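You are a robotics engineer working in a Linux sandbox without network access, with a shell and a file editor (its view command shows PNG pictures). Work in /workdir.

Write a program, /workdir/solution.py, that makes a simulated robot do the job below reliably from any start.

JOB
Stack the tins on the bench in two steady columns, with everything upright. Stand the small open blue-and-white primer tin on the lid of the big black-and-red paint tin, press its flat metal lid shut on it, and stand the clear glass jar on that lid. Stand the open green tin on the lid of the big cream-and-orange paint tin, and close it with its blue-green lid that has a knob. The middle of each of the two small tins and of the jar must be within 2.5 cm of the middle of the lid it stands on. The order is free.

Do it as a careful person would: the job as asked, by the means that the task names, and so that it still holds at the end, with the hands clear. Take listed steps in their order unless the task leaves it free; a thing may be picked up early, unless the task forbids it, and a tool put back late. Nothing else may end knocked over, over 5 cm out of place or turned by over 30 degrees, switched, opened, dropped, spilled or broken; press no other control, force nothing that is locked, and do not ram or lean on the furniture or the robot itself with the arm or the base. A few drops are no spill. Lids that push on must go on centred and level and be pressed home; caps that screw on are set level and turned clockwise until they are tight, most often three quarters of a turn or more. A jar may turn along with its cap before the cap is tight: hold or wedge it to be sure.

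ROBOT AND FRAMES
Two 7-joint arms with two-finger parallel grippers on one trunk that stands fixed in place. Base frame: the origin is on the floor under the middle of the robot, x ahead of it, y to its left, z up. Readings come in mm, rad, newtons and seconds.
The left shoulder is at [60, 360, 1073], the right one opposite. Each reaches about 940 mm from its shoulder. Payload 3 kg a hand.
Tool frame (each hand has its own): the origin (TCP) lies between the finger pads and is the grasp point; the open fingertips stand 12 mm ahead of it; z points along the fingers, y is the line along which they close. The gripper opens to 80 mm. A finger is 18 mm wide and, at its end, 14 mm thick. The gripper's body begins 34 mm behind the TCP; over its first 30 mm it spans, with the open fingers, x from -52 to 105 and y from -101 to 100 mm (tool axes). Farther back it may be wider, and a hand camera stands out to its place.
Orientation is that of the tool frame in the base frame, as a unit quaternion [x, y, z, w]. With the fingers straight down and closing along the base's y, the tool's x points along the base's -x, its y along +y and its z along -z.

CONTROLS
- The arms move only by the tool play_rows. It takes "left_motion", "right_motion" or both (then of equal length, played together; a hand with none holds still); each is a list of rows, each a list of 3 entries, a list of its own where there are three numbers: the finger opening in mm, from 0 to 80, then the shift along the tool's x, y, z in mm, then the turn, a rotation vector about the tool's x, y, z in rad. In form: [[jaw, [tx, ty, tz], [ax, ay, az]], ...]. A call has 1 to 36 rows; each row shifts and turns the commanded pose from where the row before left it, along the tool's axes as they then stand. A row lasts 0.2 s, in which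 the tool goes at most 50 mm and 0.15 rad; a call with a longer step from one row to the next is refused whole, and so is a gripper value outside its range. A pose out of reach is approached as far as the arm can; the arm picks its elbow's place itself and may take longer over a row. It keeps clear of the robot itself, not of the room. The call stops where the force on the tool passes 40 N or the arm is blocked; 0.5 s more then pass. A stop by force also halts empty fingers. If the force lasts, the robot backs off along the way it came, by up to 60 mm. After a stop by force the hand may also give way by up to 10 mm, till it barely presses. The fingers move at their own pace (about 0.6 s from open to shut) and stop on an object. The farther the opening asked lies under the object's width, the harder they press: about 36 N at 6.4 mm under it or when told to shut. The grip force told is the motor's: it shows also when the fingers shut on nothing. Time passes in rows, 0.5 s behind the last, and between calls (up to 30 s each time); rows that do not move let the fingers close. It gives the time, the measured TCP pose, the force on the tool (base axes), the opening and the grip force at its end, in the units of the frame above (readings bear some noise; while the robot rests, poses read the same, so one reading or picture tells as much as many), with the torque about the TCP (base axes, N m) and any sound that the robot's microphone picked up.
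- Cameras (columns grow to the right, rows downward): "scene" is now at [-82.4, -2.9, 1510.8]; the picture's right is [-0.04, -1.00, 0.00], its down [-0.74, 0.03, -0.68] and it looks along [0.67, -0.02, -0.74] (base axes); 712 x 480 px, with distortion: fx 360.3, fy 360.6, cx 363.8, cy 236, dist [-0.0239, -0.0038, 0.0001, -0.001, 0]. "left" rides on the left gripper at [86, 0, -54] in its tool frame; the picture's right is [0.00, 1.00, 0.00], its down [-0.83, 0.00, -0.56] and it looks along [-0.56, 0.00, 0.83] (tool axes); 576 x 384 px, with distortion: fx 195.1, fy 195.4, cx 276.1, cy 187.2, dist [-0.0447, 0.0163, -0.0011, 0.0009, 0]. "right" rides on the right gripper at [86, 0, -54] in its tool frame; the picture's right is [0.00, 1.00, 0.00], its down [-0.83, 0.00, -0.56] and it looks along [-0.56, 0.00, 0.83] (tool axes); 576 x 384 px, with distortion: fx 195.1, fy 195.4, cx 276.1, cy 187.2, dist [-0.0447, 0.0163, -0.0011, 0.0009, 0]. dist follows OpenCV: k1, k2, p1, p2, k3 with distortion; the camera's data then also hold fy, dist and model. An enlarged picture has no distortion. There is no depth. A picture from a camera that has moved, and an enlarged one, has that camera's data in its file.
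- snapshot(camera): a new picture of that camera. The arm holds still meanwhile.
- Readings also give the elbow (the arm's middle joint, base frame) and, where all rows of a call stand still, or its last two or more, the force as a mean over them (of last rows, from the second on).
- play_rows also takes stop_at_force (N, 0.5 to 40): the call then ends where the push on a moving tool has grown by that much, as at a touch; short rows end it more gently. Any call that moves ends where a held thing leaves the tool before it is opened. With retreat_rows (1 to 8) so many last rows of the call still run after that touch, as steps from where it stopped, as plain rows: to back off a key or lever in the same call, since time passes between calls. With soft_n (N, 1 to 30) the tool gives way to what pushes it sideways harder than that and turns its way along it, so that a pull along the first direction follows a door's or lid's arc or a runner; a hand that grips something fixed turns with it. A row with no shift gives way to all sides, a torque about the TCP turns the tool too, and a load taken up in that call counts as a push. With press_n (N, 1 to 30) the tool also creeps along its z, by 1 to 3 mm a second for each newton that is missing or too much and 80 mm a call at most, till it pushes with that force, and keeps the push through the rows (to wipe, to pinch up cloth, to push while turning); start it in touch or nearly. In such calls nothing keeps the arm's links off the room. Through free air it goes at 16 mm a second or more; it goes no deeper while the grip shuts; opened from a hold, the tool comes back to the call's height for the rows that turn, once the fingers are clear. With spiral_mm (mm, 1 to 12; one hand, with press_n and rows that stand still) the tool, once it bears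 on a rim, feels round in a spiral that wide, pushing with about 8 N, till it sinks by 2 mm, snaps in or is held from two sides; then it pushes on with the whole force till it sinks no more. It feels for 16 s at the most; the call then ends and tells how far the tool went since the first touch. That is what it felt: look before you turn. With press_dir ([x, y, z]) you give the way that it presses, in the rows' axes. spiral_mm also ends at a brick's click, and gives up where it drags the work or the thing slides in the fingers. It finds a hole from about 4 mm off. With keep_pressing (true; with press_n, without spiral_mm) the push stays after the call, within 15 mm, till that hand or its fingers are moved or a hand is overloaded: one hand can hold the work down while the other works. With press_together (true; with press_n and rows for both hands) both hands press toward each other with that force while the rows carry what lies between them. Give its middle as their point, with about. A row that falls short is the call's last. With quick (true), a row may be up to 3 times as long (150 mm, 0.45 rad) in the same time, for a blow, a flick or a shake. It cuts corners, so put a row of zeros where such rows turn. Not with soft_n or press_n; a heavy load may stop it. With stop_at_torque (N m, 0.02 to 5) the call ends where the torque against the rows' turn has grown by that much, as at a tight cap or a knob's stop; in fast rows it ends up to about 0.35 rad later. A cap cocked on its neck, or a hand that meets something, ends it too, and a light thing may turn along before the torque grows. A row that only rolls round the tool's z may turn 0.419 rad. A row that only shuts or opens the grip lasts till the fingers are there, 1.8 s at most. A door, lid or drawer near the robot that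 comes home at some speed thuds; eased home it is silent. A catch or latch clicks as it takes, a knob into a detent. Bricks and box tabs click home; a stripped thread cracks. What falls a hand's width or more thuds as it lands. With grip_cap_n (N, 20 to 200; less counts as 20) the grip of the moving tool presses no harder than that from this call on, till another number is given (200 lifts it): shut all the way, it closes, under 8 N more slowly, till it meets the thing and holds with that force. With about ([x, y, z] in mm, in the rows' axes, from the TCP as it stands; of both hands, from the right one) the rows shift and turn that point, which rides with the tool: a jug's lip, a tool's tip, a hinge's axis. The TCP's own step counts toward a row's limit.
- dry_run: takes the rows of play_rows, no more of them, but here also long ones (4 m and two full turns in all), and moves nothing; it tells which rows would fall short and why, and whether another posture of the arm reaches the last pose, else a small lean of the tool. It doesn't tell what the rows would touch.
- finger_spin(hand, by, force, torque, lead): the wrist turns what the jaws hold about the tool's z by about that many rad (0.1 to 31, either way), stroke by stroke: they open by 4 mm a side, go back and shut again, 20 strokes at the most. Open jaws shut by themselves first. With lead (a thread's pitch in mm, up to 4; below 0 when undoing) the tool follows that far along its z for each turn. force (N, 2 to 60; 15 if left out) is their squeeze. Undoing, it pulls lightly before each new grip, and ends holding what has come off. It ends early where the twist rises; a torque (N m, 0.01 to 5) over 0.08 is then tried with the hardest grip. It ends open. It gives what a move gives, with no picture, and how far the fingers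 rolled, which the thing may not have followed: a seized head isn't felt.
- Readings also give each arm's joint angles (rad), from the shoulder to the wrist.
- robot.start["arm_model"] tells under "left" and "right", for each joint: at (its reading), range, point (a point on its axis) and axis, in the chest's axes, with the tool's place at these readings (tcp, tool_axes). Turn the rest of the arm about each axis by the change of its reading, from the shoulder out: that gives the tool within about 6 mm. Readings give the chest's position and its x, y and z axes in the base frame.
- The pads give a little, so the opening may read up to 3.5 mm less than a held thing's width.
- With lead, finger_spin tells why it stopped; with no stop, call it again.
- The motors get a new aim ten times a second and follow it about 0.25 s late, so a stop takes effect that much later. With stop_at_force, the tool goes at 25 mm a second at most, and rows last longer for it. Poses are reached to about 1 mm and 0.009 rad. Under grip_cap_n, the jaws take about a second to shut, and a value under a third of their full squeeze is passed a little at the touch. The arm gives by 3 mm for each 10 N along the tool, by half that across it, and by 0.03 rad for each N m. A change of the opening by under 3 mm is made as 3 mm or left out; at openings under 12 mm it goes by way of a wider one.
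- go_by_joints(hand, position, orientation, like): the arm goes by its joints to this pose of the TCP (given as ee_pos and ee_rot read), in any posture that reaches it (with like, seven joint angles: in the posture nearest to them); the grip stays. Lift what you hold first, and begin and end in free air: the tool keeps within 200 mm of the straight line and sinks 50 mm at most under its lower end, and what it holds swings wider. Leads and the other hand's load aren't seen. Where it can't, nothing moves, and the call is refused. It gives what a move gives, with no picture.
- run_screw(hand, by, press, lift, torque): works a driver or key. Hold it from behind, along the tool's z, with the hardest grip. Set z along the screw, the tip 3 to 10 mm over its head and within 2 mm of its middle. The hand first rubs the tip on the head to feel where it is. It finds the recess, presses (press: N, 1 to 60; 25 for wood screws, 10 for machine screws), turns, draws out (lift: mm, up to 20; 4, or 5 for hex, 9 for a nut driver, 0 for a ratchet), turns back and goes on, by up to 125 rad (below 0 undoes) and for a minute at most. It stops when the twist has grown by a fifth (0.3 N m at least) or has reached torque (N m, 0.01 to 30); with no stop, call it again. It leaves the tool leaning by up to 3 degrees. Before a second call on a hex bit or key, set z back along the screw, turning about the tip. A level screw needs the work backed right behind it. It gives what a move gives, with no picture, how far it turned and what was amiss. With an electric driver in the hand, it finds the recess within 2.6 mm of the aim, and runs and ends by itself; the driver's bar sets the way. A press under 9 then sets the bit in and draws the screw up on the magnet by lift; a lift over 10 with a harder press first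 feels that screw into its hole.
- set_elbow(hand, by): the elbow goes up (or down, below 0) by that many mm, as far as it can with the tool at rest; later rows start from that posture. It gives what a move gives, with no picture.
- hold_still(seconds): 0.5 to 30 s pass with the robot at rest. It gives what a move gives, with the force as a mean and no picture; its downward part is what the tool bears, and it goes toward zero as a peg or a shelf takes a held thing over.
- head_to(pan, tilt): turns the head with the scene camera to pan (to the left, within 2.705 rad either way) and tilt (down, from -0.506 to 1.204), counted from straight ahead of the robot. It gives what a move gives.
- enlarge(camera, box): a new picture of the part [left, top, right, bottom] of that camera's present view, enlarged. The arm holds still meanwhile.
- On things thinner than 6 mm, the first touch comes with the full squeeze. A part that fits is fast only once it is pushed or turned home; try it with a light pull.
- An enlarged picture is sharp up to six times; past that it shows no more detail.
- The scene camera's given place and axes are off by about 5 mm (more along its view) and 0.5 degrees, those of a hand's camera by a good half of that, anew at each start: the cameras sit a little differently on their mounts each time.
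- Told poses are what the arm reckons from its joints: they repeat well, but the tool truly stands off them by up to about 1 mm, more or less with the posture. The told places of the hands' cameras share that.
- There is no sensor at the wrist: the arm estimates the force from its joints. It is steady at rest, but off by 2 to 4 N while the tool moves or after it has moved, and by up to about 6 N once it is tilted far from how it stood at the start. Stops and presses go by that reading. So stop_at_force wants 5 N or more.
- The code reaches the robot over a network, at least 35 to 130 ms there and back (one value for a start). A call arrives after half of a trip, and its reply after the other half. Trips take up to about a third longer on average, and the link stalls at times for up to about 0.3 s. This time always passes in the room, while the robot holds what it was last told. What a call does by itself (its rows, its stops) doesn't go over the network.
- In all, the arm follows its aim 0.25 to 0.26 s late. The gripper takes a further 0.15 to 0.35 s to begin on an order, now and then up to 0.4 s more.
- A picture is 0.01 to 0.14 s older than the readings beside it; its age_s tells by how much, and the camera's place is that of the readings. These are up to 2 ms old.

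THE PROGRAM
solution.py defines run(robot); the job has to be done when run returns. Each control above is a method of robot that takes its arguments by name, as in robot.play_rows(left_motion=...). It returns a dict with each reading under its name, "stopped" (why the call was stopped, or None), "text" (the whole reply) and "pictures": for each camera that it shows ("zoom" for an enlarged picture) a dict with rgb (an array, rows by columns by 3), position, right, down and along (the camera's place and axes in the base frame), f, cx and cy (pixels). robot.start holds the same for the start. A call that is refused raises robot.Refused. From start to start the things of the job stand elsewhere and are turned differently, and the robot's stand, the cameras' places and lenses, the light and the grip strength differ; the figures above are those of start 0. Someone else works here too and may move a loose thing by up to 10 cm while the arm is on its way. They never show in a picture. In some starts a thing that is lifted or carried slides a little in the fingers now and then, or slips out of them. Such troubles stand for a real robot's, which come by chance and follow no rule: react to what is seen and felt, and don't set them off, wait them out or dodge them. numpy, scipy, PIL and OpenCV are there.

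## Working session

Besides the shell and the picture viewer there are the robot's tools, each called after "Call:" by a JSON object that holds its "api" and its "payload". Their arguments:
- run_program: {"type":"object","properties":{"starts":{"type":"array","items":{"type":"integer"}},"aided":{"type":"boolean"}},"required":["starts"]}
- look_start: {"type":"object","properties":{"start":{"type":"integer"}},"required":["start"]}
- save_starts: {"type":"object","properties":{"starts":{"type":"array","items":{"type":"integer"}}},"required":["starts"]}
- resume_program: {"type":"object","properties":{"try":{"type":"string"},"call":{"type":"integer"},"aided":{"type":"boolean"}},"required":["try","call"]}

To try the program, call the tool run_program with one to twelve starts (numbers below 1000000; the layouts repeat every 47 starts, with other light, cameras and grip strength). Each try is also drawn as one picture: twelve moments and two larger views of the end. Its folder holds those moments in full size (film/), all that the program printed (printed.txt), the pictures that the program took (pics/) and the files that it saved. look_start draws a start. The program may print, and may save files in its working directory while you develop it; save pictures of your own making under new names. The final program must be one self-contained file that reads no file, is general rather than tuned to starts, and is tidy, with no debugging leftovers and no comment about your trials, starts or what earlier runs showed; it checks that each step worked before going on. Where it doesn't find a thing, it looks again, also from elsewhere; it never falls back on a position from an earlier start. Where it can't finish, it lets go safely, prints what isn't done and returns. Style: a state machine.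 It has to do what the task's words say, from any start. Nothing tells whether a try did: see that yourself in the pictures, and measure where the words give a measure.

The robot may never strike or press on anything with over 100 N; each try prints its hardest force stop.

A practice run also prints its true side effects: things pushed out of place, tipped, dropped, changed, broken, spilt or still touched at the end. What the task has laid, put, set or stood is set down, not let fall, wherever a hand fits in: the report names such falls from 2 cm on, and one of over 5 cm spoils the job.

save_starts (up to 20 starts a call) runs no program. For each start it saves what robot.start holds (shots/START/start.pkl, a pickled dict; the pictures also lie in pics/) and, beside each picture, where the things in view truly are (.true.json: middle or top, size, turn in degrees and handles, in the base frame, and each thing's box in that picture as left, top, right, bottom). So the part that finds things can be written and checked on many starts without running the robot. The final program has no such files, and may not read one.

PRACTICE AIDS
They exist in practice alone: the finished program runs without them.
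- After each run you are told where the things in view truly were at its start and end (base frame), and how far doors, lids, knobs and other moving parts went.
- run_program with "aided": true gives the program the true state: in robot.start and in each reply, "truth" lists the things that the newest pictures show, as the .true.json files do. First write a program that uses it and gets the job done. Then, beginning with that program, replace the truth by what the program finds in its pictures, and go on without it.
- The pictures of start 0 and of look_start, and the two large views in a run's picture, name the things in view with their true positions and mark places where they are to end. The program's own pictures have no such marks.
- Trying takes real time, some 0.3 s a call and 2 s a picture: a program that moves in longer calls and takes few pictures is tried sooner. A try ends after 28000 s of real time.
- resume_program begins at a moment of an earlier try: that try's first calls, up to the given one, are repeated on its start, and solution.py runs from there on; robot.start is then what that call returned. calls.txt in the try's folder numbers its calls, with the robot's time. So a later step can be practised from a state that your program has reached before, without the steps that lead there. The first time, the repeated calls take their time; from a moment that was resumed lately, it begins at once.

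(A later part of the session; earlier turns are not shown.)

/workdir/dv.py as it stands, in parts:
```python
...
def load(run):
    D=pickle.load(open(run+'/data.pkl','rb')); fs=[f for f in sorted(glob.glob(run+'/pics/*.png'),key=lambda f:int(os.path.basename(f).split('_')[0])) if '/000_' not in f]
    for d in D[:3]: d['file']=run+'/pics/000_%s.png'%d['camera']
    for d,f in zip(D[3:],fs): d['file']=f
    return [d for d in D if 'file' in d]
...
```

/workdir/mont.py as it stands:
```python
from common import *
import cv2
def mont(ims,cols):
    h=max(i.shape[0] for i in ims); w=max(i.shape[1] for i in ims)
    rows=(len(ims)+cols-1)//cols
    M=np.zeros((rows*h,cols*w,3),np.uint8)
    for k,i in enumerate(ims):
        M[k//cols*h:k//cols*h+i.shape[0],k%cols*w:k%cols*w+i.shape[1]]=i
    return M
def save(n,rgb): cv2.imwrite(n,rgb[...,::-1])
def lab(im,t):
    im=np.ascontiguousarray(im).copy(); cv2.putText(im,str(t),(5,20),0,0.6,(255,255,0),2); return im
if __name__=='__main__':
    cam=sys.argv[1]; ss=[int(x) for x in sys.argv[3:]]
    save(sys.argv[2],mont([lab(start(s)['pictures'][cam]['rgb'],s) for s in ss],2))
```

```bash
cd /workdir && head -c 29000 src/d_job.py
```

```text
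# -------------------------------------------------------------------------- handling

class Grip(NamedTuple):
    """A way to hold a thing from above: by which arm, how tilted, and where from its foot."""
    arm: Arm
    tilt: float
    aside: float
    height: float

    def pose(self, foot, angle):
        rot = leaning(angle, self.tilt)
        return Pose(foot + self.aside * rot[:, 1] + self.height * UP, rot)


def crowding(gap, wanted=25.0):
    """A cost that grows as a gap gets narrower than wanted."""
    return 40 * max(0.0, 1 - gap / wanted) ** 2


def by_cost(options):
    """The second parts of (cost, choice) pairs, cheapest first."""
    return [choice for _, choice in sorted(options, key=lambda option: option[0])]


class Worker:
    """The skills that the steps of the job are made of."""

    HOVER_HEIGHT = BENCH_HEIGHT + 205     # keeps the hand above whatever stands on the bench
    APPROACH = 35.0                       # things are brought in so far above their seat
    LEVEL_POSTURE = np.array([-0.9, 0.3, 0.2, 2.7, 1.8, 1.4, -1.4])
    MIRROR = np.array([-1, 1, -1, 1, -1, 1, -1])

    def __init__(self, robot):
        self.link, self.world = Link(robot), World()
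        self.arms = {side: Arm(self.link, side) for side in ("left", "right")}
        self.eyes = Eyes(self.link, self.arms, self.world)

    # Moving about

    def travel(self, arm, goal):
        """Go to the goal over the things, once the other arm is out of the way."""
        for other in self.arms.values():
            if other is not arm and goal is not arm.rest:
                self.park(other)
        start = arm.pose
        for height in min(start.pos[2], goal.pos[2]) + np.arange(0, 520, 10):
            way = start.no_lower_than(height), goal.no_lower_than(height)
            swept = [arm.points(pose) for pose in way[0].toward(way[1], np.linspace(0, 1, 20))]
            if self.world.clearance(np.vstack(swept)) > 28:
                break
        stops = [*way, goal]
        stops = [pose for pose, last in zip(stops, [start, *stops])
                 if not (np.allclose(pose.pos, last.pos) and np.allclose(pose.rot, last.rot))]
        if not arm.reaches(*stops):
            raise Trouble(f"the {arm.side} arm can't get to {goal.pos.round()}")
        arm.move(*stops)

    def park(self, arm):
        if arm.is_level:
            arm.swing_to(arm.rest, arm.home_posture)
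            arm.is_level = False
        elif np.linalg.norm(arm.pose.pos - arm.rest.pos) > 20:
            self.travel(arm, arm.rest)

    def stance(self, grip, foot, skip=()):
        """The cost and the pose of the roomiest way to turn that grip round a foot."""
        options = []
        for turn in range(-80, 81, 20):
            pose = grip.pose(foot, grip.arm.bearing(foot) + turn)
            cost = (crowding(self.world.clearance(pose.to_base(HAND_POINTS), skip))
                    + grip.arm.strain(pose) / 2 + grip.arm.strain(pose.raised(60)) / 2
                    + (turn / 50) ** 2 + ((grip.tilt - 8) / 18) ** 2)
            options.append((cost, pose))
        return min(options, key=lambda option: option[0])

    def best_stance(self, grips, foot, skip=()):
        """The best of the grips at that foot, and its pose."""
        stances = [(grip, *self.stance(grip, foot, skip)) for grip in grips]
        return by_cost((cost, (grip, pose)) for grip, cost, pose in stances)[0]

    # Looking

    def hover(self, top, arms=None):
        """Bring a hand's camera over a point; gives the arm."""
        height = max(110.0, self.HOVER_HEIGHT - top[2])
        options = []
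        for arm, tilt in product(arms or self.arms.values(), (-10, 0, 10, 20, 30, 40)):
            back = 1.5 * tilt * direction(arm.bearing(top))
            cost, pose = self.stance(Grip(arm, tilt, 0, height), top - back)
            options.append((cost, (arm, pose)))
        arm, pose = by_cost(options)[0]
        self.travel(arm, pose)
        return arm

    def measure(self, arm, name):
        """Place the thing anew with the hand's camera; gives how far it is from where it was."""
        old = self.world.feet[name]
        if not any(self.eyes.sight(arm.side, name, old, span) for span in (28, 130)):
            del self.world.feet[name]
            raise Trouble(f"the {SHAPES[name].title} isn't where it was")
        return apart(old, self.world.feet[name])

    def examine(self, name, arms=None):
        """Measure the thing from right above it; gives the arm."""
        for _ in range(3):
            arm = self.hover(self.world.top(name), arms)
            if self.measure(arm, name) < 25:
                break
        return arm

    def check_support(self, arm):
        """Tells whether what the held thing goes on is still in its place; else finds it."""
        name = SUPPORT[arm.load.name]
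        old = self.world.feet[name]
        view = self.eyes.whole(arm.side)
        if view.fit(name, old, 4, least_shown=0.2)[0] > 0.35:
            return True
        foot = self.eyes.match(view, name, old, 130)
        if foot is not None:
            self.world.feet[name] = foot
        elif not self.eyes.sight("scene", name, old, 130):
            raise Trouble(f"the {SHAPES[name].title} isn't where it was")
        return apart(old, self.world.feet[name]) < 8

    # Taking and setting down from above

    def grips(self, name):
        """All ways to hold the thing: a tin or the jar by its wall, a lid by its knob."""
        if name in WALL_RADIUS:
            asides, height = (WALL_RADIUS[name], -WALL_RADIUS[name]), SHAPES[name].height - WALL_GRIP_DEPTH
        else:
            asides, height = (0.0,), KNOB_GRIP_HEIGHT
        return [Grip(arm, tilt, aside, height)
                for arm, tilt, aside in product(self.arms.values(), (-15, 0, 10, 17, 24, 30), asides)]

    def choose_grip(self, name):
        """The best grip that reaches both the thing and its seat."""
        options = []
        for grip in self.grips(name):
            (cost, take), (more, put) = (self.stance(grip, foot, (name, SUPPORT[name])[:count])
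                                         for foot, count in ((self.world.feet[name], 1),
                                                             (self.world.seat(name), 2)))
            options.append((cost + more, (grip, take, put)))
        for grip, take, put in by_cost(options)[:6]:
            above = put.raised(self.APPROACH + PLUG_DEPTH)
            for other in self.arms.values():
                if other is not grip.arm:
                    self.park(other)
            if grip.arm.reaches(take.raised(100), take, take.no_lower_than(above.pos[2]), above, put):
                return grip
        raise Trouble(f"no arm can take the {SHAPES[name].title} to its place")

    def shut_on(self, arm, name, widths):
        """Shut the fingers, and make sure by their gap that they hold the thing."""
        arm.set_jaw(0)
        if not widths[0] < arm.width < widths[1]:
            raise Trouble(f"the fingers shut to {arm.width} mm, not on the {SHAPES[name].title}")
        arm.load = Load(name, arm.pose.to_tool(self.world.feet.pop(name)), arm.pose)

    def take(self, name, jaw, widths):
        """Grip the thing from above; gives the grip."""
        grip = self.choose_grip(name)
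        self.examine(SUPPORT[name], [grip.arm])
        for _ in range(4):
            arm = grip.arm
            arm.jaw = jaw
            pose = self.stance(grip, self.world.feet[name], [name])[1]
            self.travel(arm, pose.raised(100).no_lower_than(self.HOVER_HEIGHT))
            planned = dict(self.world.feet)
            self.eyes.glance(arm.side)
            self.measure(arm, name)
            if all(apart(foot, planned[other]) < 20 for other, foot in self.world.feet.items()):
                pose = pose.shifted(self.world.feet[name] - planned[name])
                arm.creep(pose.raised(40))
                arm.creep(pose)
                self.shut_on(arm, name, widths)
                return grip
            grip = self.choose_grip(name)
        raise Trouble(f"the {SHAPES[name].title} doesn't stay in one place")

    def bring(self, arm, pose_over):
        """Carry the held thing over its support; gives the pose at which they would touch."""
        support = SUPPORT[arm.load.name]
        arm.move(arm.pose.raised(25))
        for _ in range(3):
            pose = pose_over(self.world.top(support))
            self.travel(arm, pose.raised(self.APPROACH))
            if self.check_support(arm):
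                return pose
        raise Trouble(f"the {SHAPES[support].title} doesn't stay in one place")

    def set_down(self, arm, pose, force=8.0, stride=2.0):
        """Lower the held thing until it is borne, which has to be at about that pose."""
        for _ in range(2):
            if arm.feel(pose.raised(-9), force, stride) and arm.pose.pos[2] < pose.pos[2] + 18:
                return
        raise Trouble(f"the {SHAPES[arm.load.name].title} isn't borne at the height of its seat")

    def let_go(self, arm, jaw, height):
        """Open the fingers on a thing that stands with its foot at that height."""
        load, arm.load = arm.load, None
        self.world.feet[load.name] = flat(arm.pose.to_base(load.foot)) + height * UP
        arm.set_jaw(jaw)

    def stand(self, name):
        """Carry a tin or the jar by its wall and stand it on its support."""
        grip = self.take(name, jaw=38.0, widths=(1.5, 11.0))
        arm = grip.arm
        self.set_down(arm, self.bring(arm, lambda top: self.stance(grip, top, [SUPPORT[name]])[1]))
        self.let_go(arm, 32, self.world.seat(name)[2])
        arm.creep(arm.pose.raised(45))
        self.examine(name, [arm])
        if not self.world.is_seated(name):
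            raise Trouble(f"the {SHAPES[name].title} stands off the middle")

    def cap(self):
        """Carry the knob lid to the green tin and push it in."""
        name = "knob lid"
        grip = self.take(name, jaw=50.0, widths=(14.0, 25.0))
        arm = grip.arm
        on_rim = self.bring(arm, lambda top: self.stance(grip, top, [SUPPORT[name]])[1])
        snaps = self.link.snaps
        arm.feel(on_rim.raised(12))
        arm.feel(on_rim.raised(3))
        arm.press(8, [arm.pose] * 14)
        if self.link.snaps == snaps:
            arm.press(20, [arm.pose] * 14, spiral_mm=6)
        sunk = on_rim.pos[2] - arm.pose.pos[2]
        if self.link.snaps == snaps and sunk < PLUG_DEPTH - 3:
            raise Trouble("the lid with the knob doesn't go into the green tin")
        self.let_go(arm, 50, self.world.seat(name)[2])
        self.world.shut.add(name)
        arm.creep(arm.pose.raised(35))
        self.examine(name, [arm])

    # The flat lid

    def fingertips_on(self, point, arms, tilts, skip):
        """The arm and the pose that set the lowest edge of the fingertips on a point."""
        grip, pose = self.best_stance([Grip(arm, tilt, 0, 12) for arm, tilt in product(arms, tilts)],
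                                      point, skip)
        return grip.arm, Pose(point - pose.rot @ [9 * np.sign(grip.tilt), 0, 12], pose.rot)

    def drag(self, arm, shift, tilts, force):
        """Slide the flat lid a little way under the fingertips, then measure it again."""
        name = "flat lid"
        start = self.world.top(name) - 0.25 * shift
        pose = self.fingertips_on(start, [arm], tilts, (name, SUPPORT[name]))[1]
        arm.jaw = 30.0
        arm.move(pose.no_lower_than(arm.pose.pos[2]))
        arm.creep(pose.raised(4))
        arm.press(force, [arm.pose] * 6)
        shares = np.linspace(0, 1, int(np.linalg.norm(shift) / 4) + 3)
        arm.press(force, arm.pose.toward(arm.pose.shifted(shift), shares))
        arm.move(arm.pose.raised(85))
        self.world.feet[name] = self.world.feet[name] + 0.8 * shift
        self.measure(arm, name)

    def pinches(self, lid, edge):
        """(cost, (arm, swing, pose)) for the ways to pinch the flat lid where it juts over the edge."""
        name, options = "flat lid", []
        for arm, side, swing in product(self.arms.values(), (1, -1), range(25, 80, 5)):
            angle = arm.bearing(lid) + side * swing
            spoke = edge.angle + np.clip(angle - edge.angle, -25, 25)
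            skew = np.radians(abs(angle - spoke))
            radius = SHAPES[name].radius - PINCH_DEPTH + 12 * np.cos(skew) + 9 * np.sin(skew)
            pose = Pose(lid - radius * direction(spoke) + 1.7 * UP, level(angle, side * UP))
            laid = self.laying_pose(arm, side, pose.to_tool(lid), self.world.seat(name))
            body = pose.to_base(HAND_POINTS[HAND_POINTS[:, 2] <= -34])
            drawn_back = pose.shifted(-30 * direction(angle))
            cost = (crowding(-edge.inset(body).max(), 15) + crowding(self.world.clearance(body, [name]))
                    + crowding(trunk_clearance(drawn_back.to_base(HAND_POINTS), arm.shoulder))
                    + crowding(self.world.clearance(laid.to_base(HAND_POINTS), [SUPPORT[name]]))
                    + sum(map(arm.strain, (pose, pose.no_lower_than(arm.shoulder[2]), laid)))
                    + ((swing - 32) / 20) ** 2 + 4 * skew ** 2 + 3 * (side == arm.outward))
            options.append((cost, (arm, side, pose)))
        return options

    @staticmethod
    def laying_pose(arm, side, held_at, top):
        """The pose that lays the pinched lid on the tin's rim, the lower finger just outside it."""
        rot = level(arm.bearing(top) + side * 43, side * UP)
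        to_lid = rot @ held_at
        return Pose(top - to_lid - (PINCH_DEPTH + 4) * direction(heading(to_lid)), rot)

    def slide_to_edge(self):
        """Drag the flat lid until it juts over the bench's front edge; gives that edge."""
        name = "flat lid"
        arm = self.examine(name)
        edge = find_edge(self.eyes.glance(arm.side), self.world.feet[name])
        if edge is None:
            arm = self.hover(self.world.feet[name] - 90 * direction(heading(self.world.feet[name])), [arm])
            edge = find_edge(self.eyes.whole(arm.side), self.world.feet[name])
        if edge is None:
            raise Trouble("the bench's edge doesn't show")
        lid = self.world.feet[name]
        nearest = lid - (edge.inset(lid) - LID_INSET) * direction(edge.angle)
        spots = [nearest + along * direction(edge.angle + 90) for along in range(-120, 121, 40)]
        goal = min(spots, key=lambda spot: apart(spot, nearest) / 8
                   + min(cost for cost, _ in self.pinches(spot, edge)))
        for _ in range(9):
            lid = self.world.feet[name]
            if edge.inset(lid) < LID_INSET + 3 and apart(lid, goal) < 25:
                return edge
            self.drag(arm, (goal - lid) * min(1.0, 65 / apart(goal, lid)), (0,), 6)
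        raise Trouble("the flat lid doesn't slide to the bench's edge")

    def pinch(self, edge):
        """Take the flat lid by the part that juts over the edge; gives the arm and its side."""
        name, tried = "flat lid", None
        for arm, side, pose in by_cost(self.pinches(self.world.feet[name], edge))[:6]:
            before = pose.shifted(-30 * pose.rot[:, 2])
            if (arm, side) != tried:
                tried = arm, side
                for each in self.arms.values():
                    self.park(each)
                arm.is_level, arm.jaw = True, 30.0
                arm.swing_to(before.raised(130), self.LEVEL_POSTURE * (self.MIRROR if side == arm.outward else 1))
            laid = self.laying_pose(arm, side, pose.to_tool(self.world.feet[name]), self.world.seat(name))
            above = laid.raised(self.APPROACH + 25)
            if arm.reaches(before, pose, pose.no_lower_than(above.pos[2]), above, laid):
                arm.move(before.raised(130))
                arm.creep(before)
                arm.feel(pose, force=7)
                self.shut_on(arm, name, (1.0, 6.0))
                return arm, side
        raise Trouble("no arm can pinch the flat lid")

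    def lay(self, edge):
        """Lay the flat lid on the primer tin, and push it flush with the tin's wall."""
        name, tin = "flat lid", "primer"
        arm, side = self.pinch(edge)
        pose = self.bring(arm, lambda top: self.laying_pose(arm, side, arm.load.foot, top))
        arm.feel(pose.raised(7))
        self.set_down(arm, pose, force=5, stride=1)
        self.let_go(arm, 24, self.world.seat(name)[2])
        arm.move(arm.pose.shifted(-50 * arm.pose.rot[:, 2]))

        rim, angle = self.world.top(tin), heading(self.world.top(tin) - self.world.feet[name])
        angle = heading(arm.pose.rot[:, 2]) + np.clip(angle - heading(arm.pose.rot[:, 2]), -15, 15)
        arm.jaw = 64.0
        touching = np.sqrt(SHAPES[tin].radius ** 2 - (arm.jaw / 2) ** 2) + 12
        flush = Pose(rim - touching * direction(angle), level(angle, direction(angle - 90)))
        arm.move(flush.shifted(-60 * direction(angle)), flush.shifted(-30 * direction(angle)))
        arm.feel(flush.shifted(3 * direction(angle)), force=6, stride=2)
        self.world.feet[name] = rim
        arm.move(flush.shifted(-40 * direction(angle)), flush.shifted(-70 * direction(angle)).raised(130))
        self.park(arm)

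    def press_shut(self):
        """Press the flat lid into the primer tin until it snaps."""
        name = "flat lid"
        arm = self.examine(name)
        snaps = self.link.snaps
        pose = self.fingertips_on(self.world.top(name), [arm], (0, 15, 25), (name, SUPPORT[name]))[1]
        arm.jaw = 0.0
        self.travel(arm, pose.raised(40))
        arm.feel(pose.raised(3))
        arm.press(28, [arm.pose] * 14)
        arm.move(pose.raised(40))
        if self.link.snaps == snaps:
            raise Trouble("the flat lid didn't snap shut")
        self.world.shut.add(name)

    # After trouble

    def free_hand(self, arm):
        """Put back what the hand holds, open it and take it out of the way."""
        if arm.load:
            place = arm.load.taken_at
            height = place.to_base(arm.load.foot)[2]
            self.travel(arm, place.raised(self.APPROACH))
            arm.feel(place.raised(-5), stride=2)
            self.let_go(arm, arm.width + 25, height)
        elif arm.jaw == 0:
            arm.set_jaw(min(arm.width + 25, 80))
        if arm.is_level:
            arm.move(arm.pose.shifted(-30 * arm.pose.rot[:, 2]))
            arm.move(arm.pose.raised(130))
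        self.park(arm)


def trunk_clearance(points, shoulder):
    """The least gap between the points and the robot's own deck and shoulder."""
    deck = np.max([points[:, 0] - 160, abs(points[:, 1]) - 500, points[:, 2] - 740], axis=0)
    return min(deck.min(), np.linalg.norm(flat(points - shoulder), axis=1).min() - 110)


# --------------------------------------------------------------------------- the job

class State(Enum):
    SURVEY = auto()
    CALIBRATE = auto()
    STAND_PRIMER = auto()
    SLIDE_FLAT_LID = auto()
    LAY_FLAT_LID = auto()
    PRESS_FLAT_LID = auto()
    STAND_GREEN = auto()
    CAP_GREEN = auto()
    STAND_JAR = auto()
    RECOVER = auto()
    FINISH = auto()
    DONE = auto()


class Job:
    """The state machine: each state has a method of its name that gives the next state."""

    MOST_TRIES = 4
    SUBJECT = {State.STAND_PRIMER: "primer", State.SLIDE_FLAT_LID: "flat lid",
               State.LAY_FLAT_LID: "flat lid", State.PRESS_FLAT_LID: "flat lid",
               State.STAND_GREEN: "green", State.CAP_GREEN: "knob lid", State.STAND_JAR: "jar"}

    def __init__(self, robot):
        self.worker = Worker(robot)
        self.world, self.eyes, self.arms = self.worker.world, self.worker.eyes, self.worker.arms
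        self.tries = Counter()
        self.in_doubt = None
        self.edge = None

    def run(self):
        state = State.SURVEY
        while state is not State.DONE:
            self.tries[state] += 1
            try:
                state = getattr(self, state.name.lower())()
            except Trouble as trouble:
                print(f"{state.name}: {trouble}")
                self.in_doubt = self.SUBJECT.get(state, self.in_doubt)
                state = State.RECOVER if self.tries[State.RECOVER] < 12 else State.FINISH

    def next_step(self):
        """The first step that is still to be done and can be tried."""
        world = self.world
        due = {
            State.CALIBRATE: not self.tries[State.CALIBRATE],
            State.STAND_PRIMER: not world.is_seated("primer") and not world.is_up("flat lid"),
            State.SLIDE_FLAT_LID: world.is_seated("primer") and not world.is_up("flat lid"),
            State.PRESS_FLAT_LID: world.is_up("flat lid") and "flat lid" not in world.shut,
            State.STAND_GREEN: not world.is_seated("green") and not world.is_up("knob lid"),
            State.CAP_GREEN: world.is_seated("green") and "knob lid" not in world.shut,
            State.STAND_JAR: "flat lid" in world.shut and not world.is_seated("jar"),
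        }
        for state, is_due in due.items():
            name = self.SUBJECT.get(state)
            at_hand = name is None or {name, SUPPORT[name]} <= set(world.feet)
            if is_due and at_hand and self.tries[state] < self.MOST_TRIES:
                return state
        return State.FINISH

    def outlooks(self):
        """Ever more ways to look over the bench: (camera for a closer look, views, grid)."""
        ahead = np.array([550.0, 0.0, BENCH_HEIGHT])
        first = self.tries[State.SURVEY] == 1
        views = self.eyes.first_views if first else [self.eyes.whole("scene")]
        yield "scene", views, square_grid(ahead, 1000, 2.5)[:, 180:-180]

        middle = np.mean([flat(foot) for foot in self.world.feet.values()] or [flat(ahead)], axis=0)
        across = direction(heading(middle) + 90)
        spots = [middle + side * across + BENCH_HEIGHT * UP for side in (0, -280, 280, -560, 560)]
        for spot in spots[:3]:
            yield "scene", [self.eyes.enlarged("scene", spot, 260, 110)], square_grid(spot, 320, 1.1)
        for spot in spots:
            arm = self.worker.hover(spot - 60 * direction(heading(middle)) + 190 * UP)
            yield arm.side, [self.eyes.whole(arm.side)], square_grid(spot, 320, 1.2)

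    def survey(self):
        """Find the things that have no known place, looking from elsewhere as long as one is missing."""
        feet = self.world.feet
        self.eyes.sightings.clear()
        for camera, views, grid in self.outlooks():
            is_fine = apart(grid[0, 0], grid[0, 1]) < 2
            for name, shape in SHAPES.items():
                if name not in feet and (is_fine or not shape.glass):
                    places = [place for place in likely_places(views, name, grid)
                              if self.world.is_vacant(name, place)]
                    any(self.eyes.sight(camera, name, place, 35) for place in places[:3])
            if set(SHAPES) - set(feet) <= {"timer"}:
                break
        self.eyes.sort_lookalikes()
        return self.next_step()

    def calibrate(self):
        """Let each hand's camera see one thing from several sides, then reconcile all cameras."""
        for arm in self.arms.values():
            near = [name for name in ("flat lid", "primer", "green", "knob lid")
                    if name in self.world.feet and 330 < apart(self.world.feet[name], arm.shoulder) < 720]
            if near:
                name = near[0]
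                for turn, tilt, back, rise in ((0, 15, 70, 0), (-80, 0, 0, 0), (0, -10, 0, 40), (80, 0, 0, 0)):
                    top = self.world.top(name)
                    angle = arm.bearing(top) + turn
                    pose = Pose(top + 130 * UP - back * direction(angle), leaning(angle, tilt))
                    self.worker.travel(arm, pose.no_lower_than(Worker.HOVER_HEIGHT).raised(rise))
                    self.eyes.glance(arm.side)
        self.eyes.calibrate()
        return self.next_step()

    def stand_primer(self):
        self.worker.stand("primer")
        return self.next_step()

    def slide_flat_lid(self):
        self.edge = self.worker.slide_to_edge()
        return State.LAY_FLAT_LID

    def lay_flat_lid(self):
        self.worker.lay(self.edge)
        return self.next_step()

    def press_flat_lid(self):
        self.worker.press_shut()
        return self.next_step()

    def stand_green(self):
        self.worker.stand("green")
        return self.next_step()

    def cap_green(self):
        self.worker.cap()
        return self.next_step()

    def stand_jar(self):
        self.worker.stand("jar")
        return self.next_step()

    def recover(self):
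        """Free the hands, then look whether the thing in doubt has ended on its support."""
        for arm in self.arms.values():
            self.worker.free_hand(arm)
        name, self.in_doubt = self.in_doubt, None
        if name:
            self.world.feet.pop(name, None)
            if SUPPORT[name] in self.world.feet:
                seat = self.world.seat(name)
                arm = self.worker.hover(seat + SHAPES[name].height * UP)
                self.eyes.sight(arm.side, name, seat, 60)
                self.worker.park(arm)
        return State.SURVEY

    def finish(self):
        """Take the hands clear and say what isn't done."""
        for arm in self.arms.values():
            try:
                self.worker.free_hand(arm)
            except Trouble as trouble:
                print(f"FINISH: {trouble}")
        for name, support in SUPPORT.items():
            if not self.world.is_seated(name):
                print(f"Not done: the {SHAPES[name].title} isn't in place on the {SHAPES[support].title}.")
            elif name.endswith("lid") and name not in self.world.shut:
                print(f"Not done: the {SHAPES[name].title} isn't pressed shut.")
        return State.DONE


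def run(robot):
    Job(robot).run()
```

```bash
cd /workdir && cat dev.py && cat sl.sh && cat dv.py
```

```text
# ======================= dev only =======================
import pickle, time, traceback
np.set_printoptions(precision=1, suppress=True, linewidth=200)
TRUTH = {}
DATA = []
def log(*a):
    with open('log.txt', 'a') as f: print(*a, file=f)
def _truth(things):
    big = []
    for t in things or []:
        if 'size' not in t: continue
        n = t['name']; k = {'primer tin': 'primer', 'brush jar': 'jar', 'spacer tin': 'green', 'setting timer': 'timer'}.get(n)
        if n == 'lid':
            if sorted(t['size'])[1] > 135 and 'handles' not in t:
                if not any(apart(np.array(b['centre']), np.array(t['centre'])) < 20 for b in big): big.append(t)
            else: k = 'knob lid' if 'handles' in t else 'flat lid'
        if k: _set(k, t)
    if 'black' not in TRUTH and len(big) == 2:
        big.sort(key=lambda t: -t['centre'][1]); TRUTH['black'], TRUTH['cream'] = big
    elif 'black' in TRUTH:
        for t in big: _set(min(('black', 'cream'), key=lambda k: apart(np.array(TRUTH[k]['centre']), np.array(t['centre']))), t)
def _set(k, t):
    if k in TRUTH and (np.linalg.norm(np.subtract(t['centre'], TRUTH[k]['centre'])) > 1.5 or abs(t['tilt'] - TRUTH[k]['tilt']) > 1):
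        log('        TRUE', k, TRUTH[k]['centre'], '->', t['centre'], 'tilt', t['tilt'], t['foot_top_z'])
    TRUTH[k] = t
def _err(name, foot):
    return (foot[:2] - TRUTH[name]['centre'][:2]) if name in TRUTH else None
_N = [0]
_call = Link.call
def call(self, control, **a):
    r = _call(self, control, **a); _N[0] += 1
    h = a.get('hand') or ('left' if 'left_motion' in a else 'right' if 'right_motion' in a else None)
    extra = [l for l in r['text'].split('\n') if l.startswith('heard')]
    if control == 'dry_run':
        if 'every row' not in r['text']: log('    #%d dry' % _N[0], r['text'][:200])
    elif h:
        opts = {k: v for k, v in a.items() if k in ('stop_at_force', 'press_n', 'spiral_mm')}
        log('    #%d %.1f' % (_N[0], r['time_s']), h[0], control[:4], len(a.get(h + '_motion', [])), opts or '', r[h + '_ee_pos'], 'F', r[h + '_force'], 'T', r[h + '_ft_torque'], 'w', r[h + '_width'], r[h + '_grasp_force'], 'q', np.array(r[h + '_joint angles']), (r['stopped'] or '')[:90], *extra)
    _truth(r.get('truth'))
    return r
Link.call = call
_view = Eyes.view
def view(self, camera, picture):
    v = _view(self, camera, picture); v.idx = len(DATA)
    p = dict(picture); p['rgb'] = None
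    DATA.append(dict(n=_N[0], camera=camera, pic=p, offset=self.offsets[camera], bodies=v.bodies, truth=dict(TRUTH), pose=tuple(self.carrier(camera)), by=[f.name for f in traceback.extract_stack()[-9:-1]], finds=[]))
    return v
Eyes.view = view
_find = View.find
def find(self, name, near, span):
    r = _find(self, name, near, span); DATA[self.idx]['finds'].append((name, near, span))
    by = [f.name for f in traceback.extract_stack()[-4:-1]]
    log('      #%d find' % _N[0], by[1], self.camera, name, span, 'pitch %.2f' % self.pitch(near), ' '.join('%.2f' % s for s, _ in r), r[0][1] if r else None, 'err', _err(name, r[0][1]) if r else None)
    return r
View.find = find
_fit = View.fit
def fit(self, name, foot, span, **k):
    r = _fit(self, name, foot, span, **k)
    if k: log('      #%d fit' % _N[0], name, '%.2f' % r[0], r[1] - foot, 'err', _err(name, r[1]))
    return r
View.fit = fit
_edge = find_edge
def find_edge(view, lid):
    e = _edge(view, lid); log('      EDGE', e, e and e.inset(lid)); return e
def _wrap(name):
    f = getattr(Job, name)
    def g(self):
        log('STATE', name, '#%d' % _N[0], 't=%.0f' % self.worker.link.readings['time_s'], 'cpu %.0f' % time.process_time())
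        try: r = f(self)
        except Trouble as t:
            log('TROUBLE', name, t); raise
        log('  world', ' '.join('%s%s' % (k, _err(k, v) if k in TRUTH else v) for k, v in self.world.feet.items()))
        if name == 'calibrate': log('  offsets', {k: np.r_[v[:3], v[3:] * 1000] for k, v in self.eyes.offsets.items()})
        return r
    setattr(Job, name, g)
for _s in State:
    if _s is not State.DONE: _wrap(_s.name.lower())
_choose = Worker.choose_grip
def choose(self, name):
    g = _choose(self, name); log('  GRIP', name, g.arm.side, g[1:]); return g
Worker.choose_grip = choose
_run = run
def run(robot):
    _truth(robot.start.get('truth'))
    try: _run(robot)
    except Exception:
        log(traceback.format_exc()); raise
    finally: pickle.dump(DATA, open('data.pkl', 'wb'))
#!/bin/bash
# sl.sh run pattern before after : compact log excerpt
grep -v 'find glance' runs/$1/log.txt | grep -m${5:-1} -B$3 -A$4 -E "$2" | sed "s/stop_at_force/saf/; s/stopped in row \([0-9]*\) ([a-z]* hand): the force on the tool changed.*/TOUCH row \1/; s/ q \[[^]]*\]//; s/^ *//; s/\.0\([],]\)/\1/g" | cut -c1-190
# offline access to the views of dev runs
import pickle,glob,json,os,sys,cv2,numpy as np
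import prog
from prog import *
from mont import mont,save,lab
np.set_printoptions(precision=2,suppress=True,linewidth=190)
def load(run):
    D=pickle.load(open(run+'/data.pkl','rb')); fs=[f for f in sorted(glob.glob(run+'/pics/*.png'),key=lambda f:int(os.path.basename(f).split('_')[0])) if '/000_' not in f]
    for d in D[:3]: d['file']=run+'/pics/000_%s.png'%d['camera']
    for d,f in zip(D[3:],fs): d['file']=f
    return [d for d in D if 'file' in d]
def view(d,offset=None):
    p=dict(d['pic']); p['rgb']=np.ascontiguousarray(cv2.imread(d['file'])[...,::-1]); return View(d['camera'],p,d['offset'] if offset is None else offset,d['bodies'])
def tfoot(d,name):
    t=d['truth'][name]; return np.r_[t['centre'][:2],t['foot_top_z'][0]]
def draw(v,name=None,foot=None,k=1,gain=True):
    im=np.clip((v.tone-50)*1.25,0,255).astype('u1') if gain else v.rgb.copy()
    im=cv2.resize(im,None,fx=k,fy=k,interpolation=cv2.INTER_CUBIC)
    if name:
        for p in v.project(foot+outline(SHAPES[name],foot,v.eye)[0])[::5]: cv2.circle(im,tuple(np.round((p+.5)*k-.5).astype(int).tolist()),1,(255,0,0),-1)
    return im
```

```bash
cd /workdir && cat t15.py t16.py t17.py; ls runs | tail -20; ls runs/013_start4 | head -20; cat shots/0/*scene*.true.json 2>/dev/null | head -c 2500; ls shots/0 shots/0/pics
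```

```text
from dv import *
def scaled(d,pitch,P):
    v=view(d); k=v.pitch(P)/pitch
    if k>=0.95: return v
    p=dict(d['pic']); p['rgb']=cv2.resize(v.rgb,None,fx=k,fy=k,interpolation=cv2.INTER_AREA)
    for a in('f','fy'):
        if a in p: p[a]=p[a]*k
    for a in('cx','cy'): p[a]=(p[a]+.5)*k-.5
    return View(d['camera'],p,d['offset'],{})
def parts(v,foot):
    out=[]
    fa=np.radians(heading(v.eye-foot)); 
    for glass in(True,False):
        ring=arc(36.7,109.5,np.linspace(0,6.28,120)); P=[ring]
        for r in(35,36.8,37.8):
            half=np.arccos(r/apart(v.eye,foot)); P.append((np.vstack([arc(r,s*110,fa+half*np.array([-1,1]))[0] for s in np.linspace(.1,.9,25)]),np.tile(UP,(50,1))))
        P.append(arc(37.5,0.5,fa+np.linspace(-half,half,50)))
        out+=[(v.line_fit((foot+p)[None],t,glass)[0]).sum()/max(10,v.covers(v.project(foot+p)).sum()) for p,t in P]
    return np.array(out)
for run in sorted(glob.glob('runs/01[23]_*')):
    seen=set()
    for d in load(run):
        if 'jar' not in d['truth']: continue
        t=tfoot(d,'jar'); held='check_support' in d['by'] and list(d['bodies'])[-1]=='jar'
        if not(held or any(k=='jar' and np.linalg.norm(n-t)<40 and s<40 for k,n,s in d['finds']) and 'sight' in d['by']): continue
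        kind='held' if held else 'head' if d['camera']=='scene' else 'top' if t[2]>800 else 'hand'
        if kind in seen: continue
        seen.add(kind); o=[]
        if held: t=d['bodies']['jar']
        for pitch in(0.1,0.45,0.6,0.8):
            v=scaled(d,pitch,t+110*UP); v.bodies={}; sc,f=max([v.fit('jar',t,4)]+v.find('jar',t,25),key=lambda x:x[0]); o.append(sc)
            if pitch==0.1: pp=parts(v,f); p0=v.pitch(t+110*UP)
        print(kind,run[14:].rjust(2),'%.2f'%p0,np.array(o),pp[:5],pp[5:])
from dv import *
exec(open('t15.py').read().split('def parts')[0])
def parts(v,foot,glass):
    fa=np.radians(heading(v.eye-foot)); r=36.8; half=np.arccos(min(1,r/apart(v.eye,foot)))
    P=[arc(36.7,109.5,np.linspace(0,6.28,120))]+[(np.vstack([arc(r,s*110,np.array([fa+half*e]))[0] for s in np.linspace(.1,.9,25)]),np.tile(UP,(25,1))) for e in(1,-1)]
    return np.array([(v.line_fit((foot+p)[None],t,glass)[0]).sum()/max(0.7*len(p),v.covers(v.project(foot+p)).sum()) for p,t in P])
R=[]
for run in sorted(glob.glob('runs/01[23]_*')):
    for d in load(run):
        if 'jar' not in d['truth'] or not d['finds'] or 'sight' not in d['by'] and 'glance' not in d['by']: continue
        t=tfoot(d,'jar'); k,near,span=d['finds'][0]
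        if near[2]>800 and k!='jar': continue
        if 'glance' in d['by']:
            if not('take' in d['by'] and any(f[0]=='jar' for f in d['finds']) and apart(t,d['pose'][0])<60): continue
            near=t
        for glass in(True,False):
            SHAPES['jar']=SHAPES['jar']._replace(glass=glass)
            v=scaled(d,0.5,near+110*UP); v.bodies={}
            if not glass:
                SHAPES['jar']=SHAPES['jar']._replace(glass=True); ef=prog.edge_field; prog.edge_field=lambda i,g,s=None: ef(i,False,s)
            F=v.find('jar',near,130)
            for sc,f in F:
                e=np.linalg.norm(f-t); true=e<(25 if d['camera']=='scene' else 7)
                if true and sc<max(s for s,g in F if np.linalg.norm(g-t)<25) or not true and e<30: continue
                R.append((glass,d['camera']=='scene',near[2]>800,true,sc,*parts(v,f,True),int(run.split('start')[1]),d['n']))
            if not glass: prog.edge_field=ef
np.save('v/jar.npy',np.array(R))
import numpy as np
np.set_printoptions(precision=2,suppress=True,linewidth=190)
R=np.load('v/jar.npy'); ring,a,b=np.clip(R[:,5:8],0.01,1).T; fl=(a+b)/2
for nm,S in dict(plain=R[:,4],geo=np.sqrt(ring*fl),geo3=ring**.5*(a*b)**.25,mean=(ring+fl)/2).items():
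  for g in(1,0):
    o=''
    for head,top in((1,0),(0,0),(0,1)):
        m=(R[:,0]==g)&(R[:,1]==head)&(R[:,2]==top)
        o+=' | T%s F%s'%(np.sort(S[m&(R[:,3]==1)])[:3],np.sort(S[m&(R[:,3]==0)])[::-1][:3])
    print(nm.ljust(5),g,o)
010_start15
010_start16
010_start2
010_start25
010_start28
010_start32
010_start34
010_start4
010_start43
010_start9
011_start43
012_start0
013_start15
013_start16
013_start25
013_start30
013_start32
013_start4
013_start43
013_start9
calls.txt
data.pkl
film
film.png
log.txt
pics
printed.txt
solution.py
shots/0:
pics
start.pkl

shots/0/pics:
000_left.json
000_left.png
000_left.true.json
000_right.json
000_right.png
000_right.true.json
000_scene.json
000_scene.png
000_scene.true.json
```

```bash
cd /workdir && for s in 4 9 15 16 25 32 43; do echo "== $s"; grep -v 'find ' runs/013_start$s/log.txt | awk '/STATE cap_green/{f=1} /STATE stand_jar/{f=0} f' | grep -E 'press_n|TRUE (green|knob)|snap|TROUBLE' | tail -8 | sed "s/ q \[[^]]*\]//; s/^ *//" | cut -c1-210; done; grep -h 'TRUE green' runs/013_start30/log.txt | head
```

```text
== 4
TRUE knob lid [633.0, -147.0, 1092.0] -> [633.0, -147.0, 1084.0] tilt 0 [1061.0, 1106.0]
#193 329.2 r play 14 {'press_n': 8} [631.8, -147.0, 1096.5] F [0.9, 0.8, 7.4] T [-0.45, 0.05, 0.13] w 19.5 45.0 
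TRUE knob lid [633.0, -147.0, 1084.0] -> [632.0, -147.0, 1078.0] tilt 1 [1055.0, 1102.0]
#194 346.5 r play 14 {'press_n': 20, 'spiral_mm': 6} [626.5, -141.6, 1084.4] F [1.6, -1.5, 3.2] T [0.15, 0.14, -0.04] w 19.5 44.7 stopped in row 14 (right hand): it sank and bears again, or is held from two sid
TRUE green [632.0, -149.0, 990.0] -> [627.0, -141.0, 990.0] tilt 0 [922.0, 1057.0]
TRUE knob lid [632.0, -147.0, 1078.0] -> [627.0, -141.0, 1066.0] tilt 0 [1044.0, 1088.0]
TRUE knob lid [627.0, -141.0, 1066.0] -> [628.0, -143.0, 1067.0] tilt 1 [1043.0, 1090.0]
TRUE knob lid [628.0, -143.0, 1067.0] -> [627.0, -141.0, 1067.0] tilt 0 [1045.0, 1088.0]
== 9
TRUE knob lid [745.0, -62.0, 1116.0] -> [745.0, -62.0, 1092.0] tilt 0 [1070.0, 1115.0]
TRUE knob lid [745.0, -62.0, 1092.0] -> [745.0, -61.0, 1083.0] tilt 0 [1061.0, 1105.0]
#156 266.5 r play 14 {'press_n': 8} [743.6, -62.7, 1097.7] F [1.5, 1.6, 7.5] T [-0.25, 0.1, 0.12] w 19.4 42.2 
TRUE knob lid [745.0, -61.0, 1083.0] -> [745.0, -62.0, 1079.0] tilt 0 [1057.0, 1102.0]
#157 284.6 r play 14 {'press_n': 20, 'spiral_mm': 6} [737.3, -58.1, 1083.6] F [0.6, 0.2, -0.1] T [-0.01, 0.03, 0.06] w 19.4 42.1 stopped in row 14 (right hand): it sank and bears again, or is held from two side
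TRUE green [744.0, -64.0, 990.0] -> [739.0, -56.0, 990.0] tilt 0 [923.0, 1058.0]
TRUE knob lid [745.0, -62.0, 1079.0] -> [739.0, -57.0, 1065.0] tilt 0 [1043.0, 1087.0]
#158 286.4 r play 3  [737.5, -57.7, 1084.2] F [1.3, 0.1, 1.4] T [0.21, 0.14, 0.05] w 50.3 0.0  heard: snap
== 15
TRUE knob lid [671.0, -352.0, 1107.0] -> [834.0, -49.0, 1114.0] tilt 0 [1092.0, 1136.0]
TRUE knob lid [834.0, -49.0, 1114.0] -> [837.0, -50.0, 1090.0] tilt 0 [1068.0, 1113.0]
TRUE knob lid [837.0, -50.0, 1090.0] -> [837.0, -50.0, 1081.0] tilt 1 [1058.0, 1103.0]
#184 312.3 r play 14 {'press_n': 8} [834.8, -51.2, 1099.3] F [-2.0, 0.4, 6.6] T [0.19, -0.04, 0.02] w 19.8 24.0 
#185 328.5 r play 14 {'press_n': 20, 'spiral_mm': 6} [828.8, -50.2, 1084.5] F [-0.9, -0.2, 0.3] T [0.11, -0.07, 0.13] w 19.8 24.3 stopped in row 14 (right hand): it sank and bears again, or is held from two sid
TRUE green [833.0, -49.0, 990.0] -> [831.0, -49.0, 990.0] tilt 0 [922.0, 1057.0]
TRUE knob lid [837.0, -50.0, 1080.0] -> [831.0, -49.0, 1065.0] tilt 0 [1043.0, 1087.0]
#186 330.1 r play 3  [829.0, -50.1, 1085.2] F [-1.5, 1.1, 2.7] T [-0.04, 0.0, 0.04] w 49.8 0.1  heard: snap
== 16
TROUBLE cap_green the right hand met something
TRUE knob lid [620.0, -451.0, 784.0] -> [620.0, -451.0, 808.0] tilt 0 [786.0, 830.0]
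TRUE knob lid [619.0, -451.0, 808.0] -> [619.0, -452.0, 1099.0] tilt 0 [1077.0, 1120.0]
TRUE knob lid [619.0, -452.0, 1099.0] -> [781.0, -150.0, 1116.0] tilt 0 [1094.0, 1138.0]
TRUE knob lid [781.0, -150.0, 1116.0] -> [779.0, -150.0, 1091.0] tilt 0 [1069.0, 1113.0]
TRUE knob lid [779.0, -150.0, 1091.0] -> [780.0, -149.0, 1082.0] tilt 0 [1060.0, 1104.0]
#183 316.7 r play 14 {'press_n': 8} [779.0, -148.3, 1084.7] F [-2.4, -0.1, 7.7] T [-0.13, -0.08, -0.2] w 19.9 39.8  heard: snap
TRUE knob lid [780.0, -149.0, 1082.0] -> [780.0, -148.0, 1066.0] tilt 0 [1044.0, 1088.0]
== 25
TRUE knob lid [620.0, -400.0, 784.0] -> [620.0, -400.0, 808.0] tilt 0 [786.0, 830.0]
TRUE knob lid [620.0, -400.0, 808.0] -> [619.0, -399.0, 1098.0] tilt 0 [1076.0, 1120.0]
TRUE knob lid [619.0, -399.0, 1098.0] -> [782.0, -102.0, 1114.0] tilt 0 [1092.0, 1137.0]
TRUE knob lid [782.0, -102.0, 1114.0] -> [781.0, -102.0, 1091.0] tilt 0 [1069.0, 1113.0]
TRUE knob lid [781.0, -102.0, 1091.0] -> [781.0, -101.0, 1082.0] tilt 0 [1060.0, 1105.0]
#179 313.7 r play 14 {'press_n': 8} [780.9, -102.8, 1084.8] F [-2.0, -2.3, 7.9] T [0.15, 0.0, 0.07] w 19.7 28.3  heard: snap
TRUE knob lid [781.0, -101.0, 1082.0] -> [781.0, -102.0, 1066.0] tilt 0 [1044.0, 1088.0]
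== 32
TRUE knob lid [670.0, -350.0, 784.0] -> [670.0, -351.0, 807.0] tilt 0 [785.0, 829.0]
TRUE knob lid [670.0, -351.0, 808.0] -> [670.0, -350.0, 1108.0] tilt 0 [1086.0, 1131.0]
TRUE knob lid [670.0, -350.0, 1108.0] -> [817.0, -37.0, 1114.0] tilt 1 [1091.0, 1136.0]
TRUE knob lid [817.0, -37.0, 1114.0] -> [816.0, -37.0, 1092.0] tilt 1 [1069.0, 1114.0]
TRUE knob lid [816.0, -37.0, 1092.0] -> [817.0, -37.0, 1081.0] tilt 0 [1058.0, 1103.0]
#156 269.7 r play 14 {'press_n': 8} [818.4, -37.9, 1085.4] F [-1.0, 2.3, 7.0] T [-0.34, -0.15, 0.07] w 19.2 44.0  heard: snap
TRUE green [816.0, -38.0, 990.0] -> [818.0, -37.0, 990.0] tilt 0 [923.0, 1058.0]
TRUE knob lid [817.0, -37.0, 1081.0] -> [818.0, -38.0, 1066.0] tilt 0 [1044.0, 1088.0]
== 43
TRUE knob lid [420.0, -401.0, 784.0] -> [419.0, -402.0, 809.0] tilt 0 [787.0, 831.0]
TRUE knob lid [420.0, -402.0, 809.0] -> [419.0, -403.0, 1099.0] tilt 0 [1077.0, 1121.0]
TRUE knob lid [419.0, -403.0, 1099.0] -> [581.0, -108.0, 1114.0] tilt 0 [1092.0, 1136.0]
TRUE knob lid [581.0, -108.0, 1114.0] -> [581.0, -108.0, 1092.0] tilt 0 [1070.0, 1114.0]
TRUE knob lid [581.0, -108.0, 1092.0] -> [581.0, -108.0, 1083.0] tilt 0 [1061.0, 1105.0]
#174 304.8 r play 14 {'press_n': 8} [577.2, -110.6, 1084.4] F [-2.6, -0.8, 6.8] T [0.16, -0.17, 0.08] w 19.8 25.8  heard: snap
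TRUE green [580.0, -107.0, 990.0] -> [581.0, -109.0, 990.0] tilt 0 [923.0, 1058.0]
TRUE knob lid [581.0, -108.0, 1083.0] -> [581.0, -109.0, 1066.0] tilt 0 [1044.0, 1088.0]
        TRUE green [272.0, -561.0, 829.0] -> [289.0, -652.0, 829.0] tilt 0 [762.0, 897.0]
        TRUE green [289.0, -652.0, 829.0] -> [268.0, -660.0, 830.0] tilt 0 [762.0, 897.0]
        TRUE green [268.0, -660.0, 830.0] -> [268.0, -660.0, 855.0] tilt 0 [787.0, 923.0]
        TRUE green [268.0, -660.0, 855.0] -> [268.0, -660.0, 1014.0] tilt 0 [946.0, 1082.0]
        TRUE green [268.0, -660.0, 1014.0] -> [429.0, -706.0, 1026.0] tilt 0 [958.0, 1094.0]
        TRUE green [429.0, -706.0, 1026.0] -> [429.0, -705.0, 991.0] tilt 0 [923.0, 1059.0]
        TRUE green [429.0, -705.0, 991.0] -> [424.0, -710.0, 987.0] tilt 6 [912.0, 1062.0]
        TRUE green [424.0, -710.0, 987.0] -> [383.0, -775.0, 815.0] tilt 90 [740.0, 890.0]
        TRUE green [382.0, -774.0, 815.0] -> [384.0, -776.0, 815.0] tilt 90 [740.0, 890.0]
```

```bash
cd /workdir && python -c "
import json
d=json.load(open('shots/0/pics/000_scene.true.json'))
for t in (d if isinstance(d,list) else d.get('things',d)): print(t)
"; cat runs/013_start4/printed.txt; tail -5 runs/013_start4/calls.txt | cut -c1-200
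```

```text
{'name': 'primer tin', 'centre': [801.0, 228.0, 820.0], 'size': [106.0, 106.0, 117.0], 'yaw': 87.0, 'tilt': 0, 'foot_top_z': [762.0, 879.0], 'box': [256, 148, 298, 202]}
{'name': 'lid', 'centre': [810.0, 50.0, 921.0], 'size': [147.0, 147.0, 4.0], 'yaw': -90.0, 'tilt': 0, 'foot_top_z': [920.0, 923.0], 'box': [310, 130, 360, 159]}
{'name': 'lid', 'centre': [650.0, 350.0, 764.0], 'size': [105.0, 105.0, 4.0], 'yaw': -90.0, 'tilt': 0, 'foot_top_z': [762.0, 765.0], 'box': [214, 212, 249, 238]}
{'name': 'brush jar', 'centre': [618.0, -151.0, 817.0], 'size': [76.0, 76.0, 110.0], 'yaw': -96.0, 'tilt': 0, 'foot_top_z': [762.0, 872.0], 'box': [395, 192, 427, 238]}
{'name': 'spacer tin', 'centre': [643.0, -308.0, 829.0], 'size': [106.0, 106.0, 135.0], 'yaw': 33.0, 'tilt': 0, 'foot_top_z': [762.0, 897.0], 'box': [443, 174, 492, 236]}
{'name': 'lid', 'centre': [812.0, -176.0, 921.0], 'size': [147.0, 147.0, 4.0], 'yaw': -2.0, 'tilt': 0, 'foot_top_z': [920.0, 923.0], 'box': [390, 129, 439, 158]}
{'name': 'lid', 'centre': [670.0, -450.0, 784.0], 'size': [112.0, 112.0, 44.0], 'yaw': -90.0, 'tilt': 0, 'foot_top_z': [762.0, 806.0], 'handles': [[670.0, -450.0, 801.0]], 'box': [487, 199, 527, 229]}
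{'name': 'dial', 'centre': [630.0, 110.0, 810.0], 'moves': 'turns', 'axis': [0.0, 0.0, -1.0], 'pivot': [630.0, 110.0, 801.0], 'now': 0.0, 'shut_open': [0.0, 355.0], 'box': [303, 207, 326, 228]}
{'name': 'setting timer', 'centre': [630.0, 110.0, 779.0], 'size': [62.0, 62.0, 34.0], 'yaw': -90.0, 'tilt': 0, 'foot_top_z': [762.0, 796.0], 'box': [304, 221, 327, 236]}
CAP_GREEN: the lid with the knob left the fingers
225 399.6 s play_rows
226 401.0 s play_rows
227 401.1 s enlarge
228 401.2 s dry_run
229 405.8 s play_rows
```

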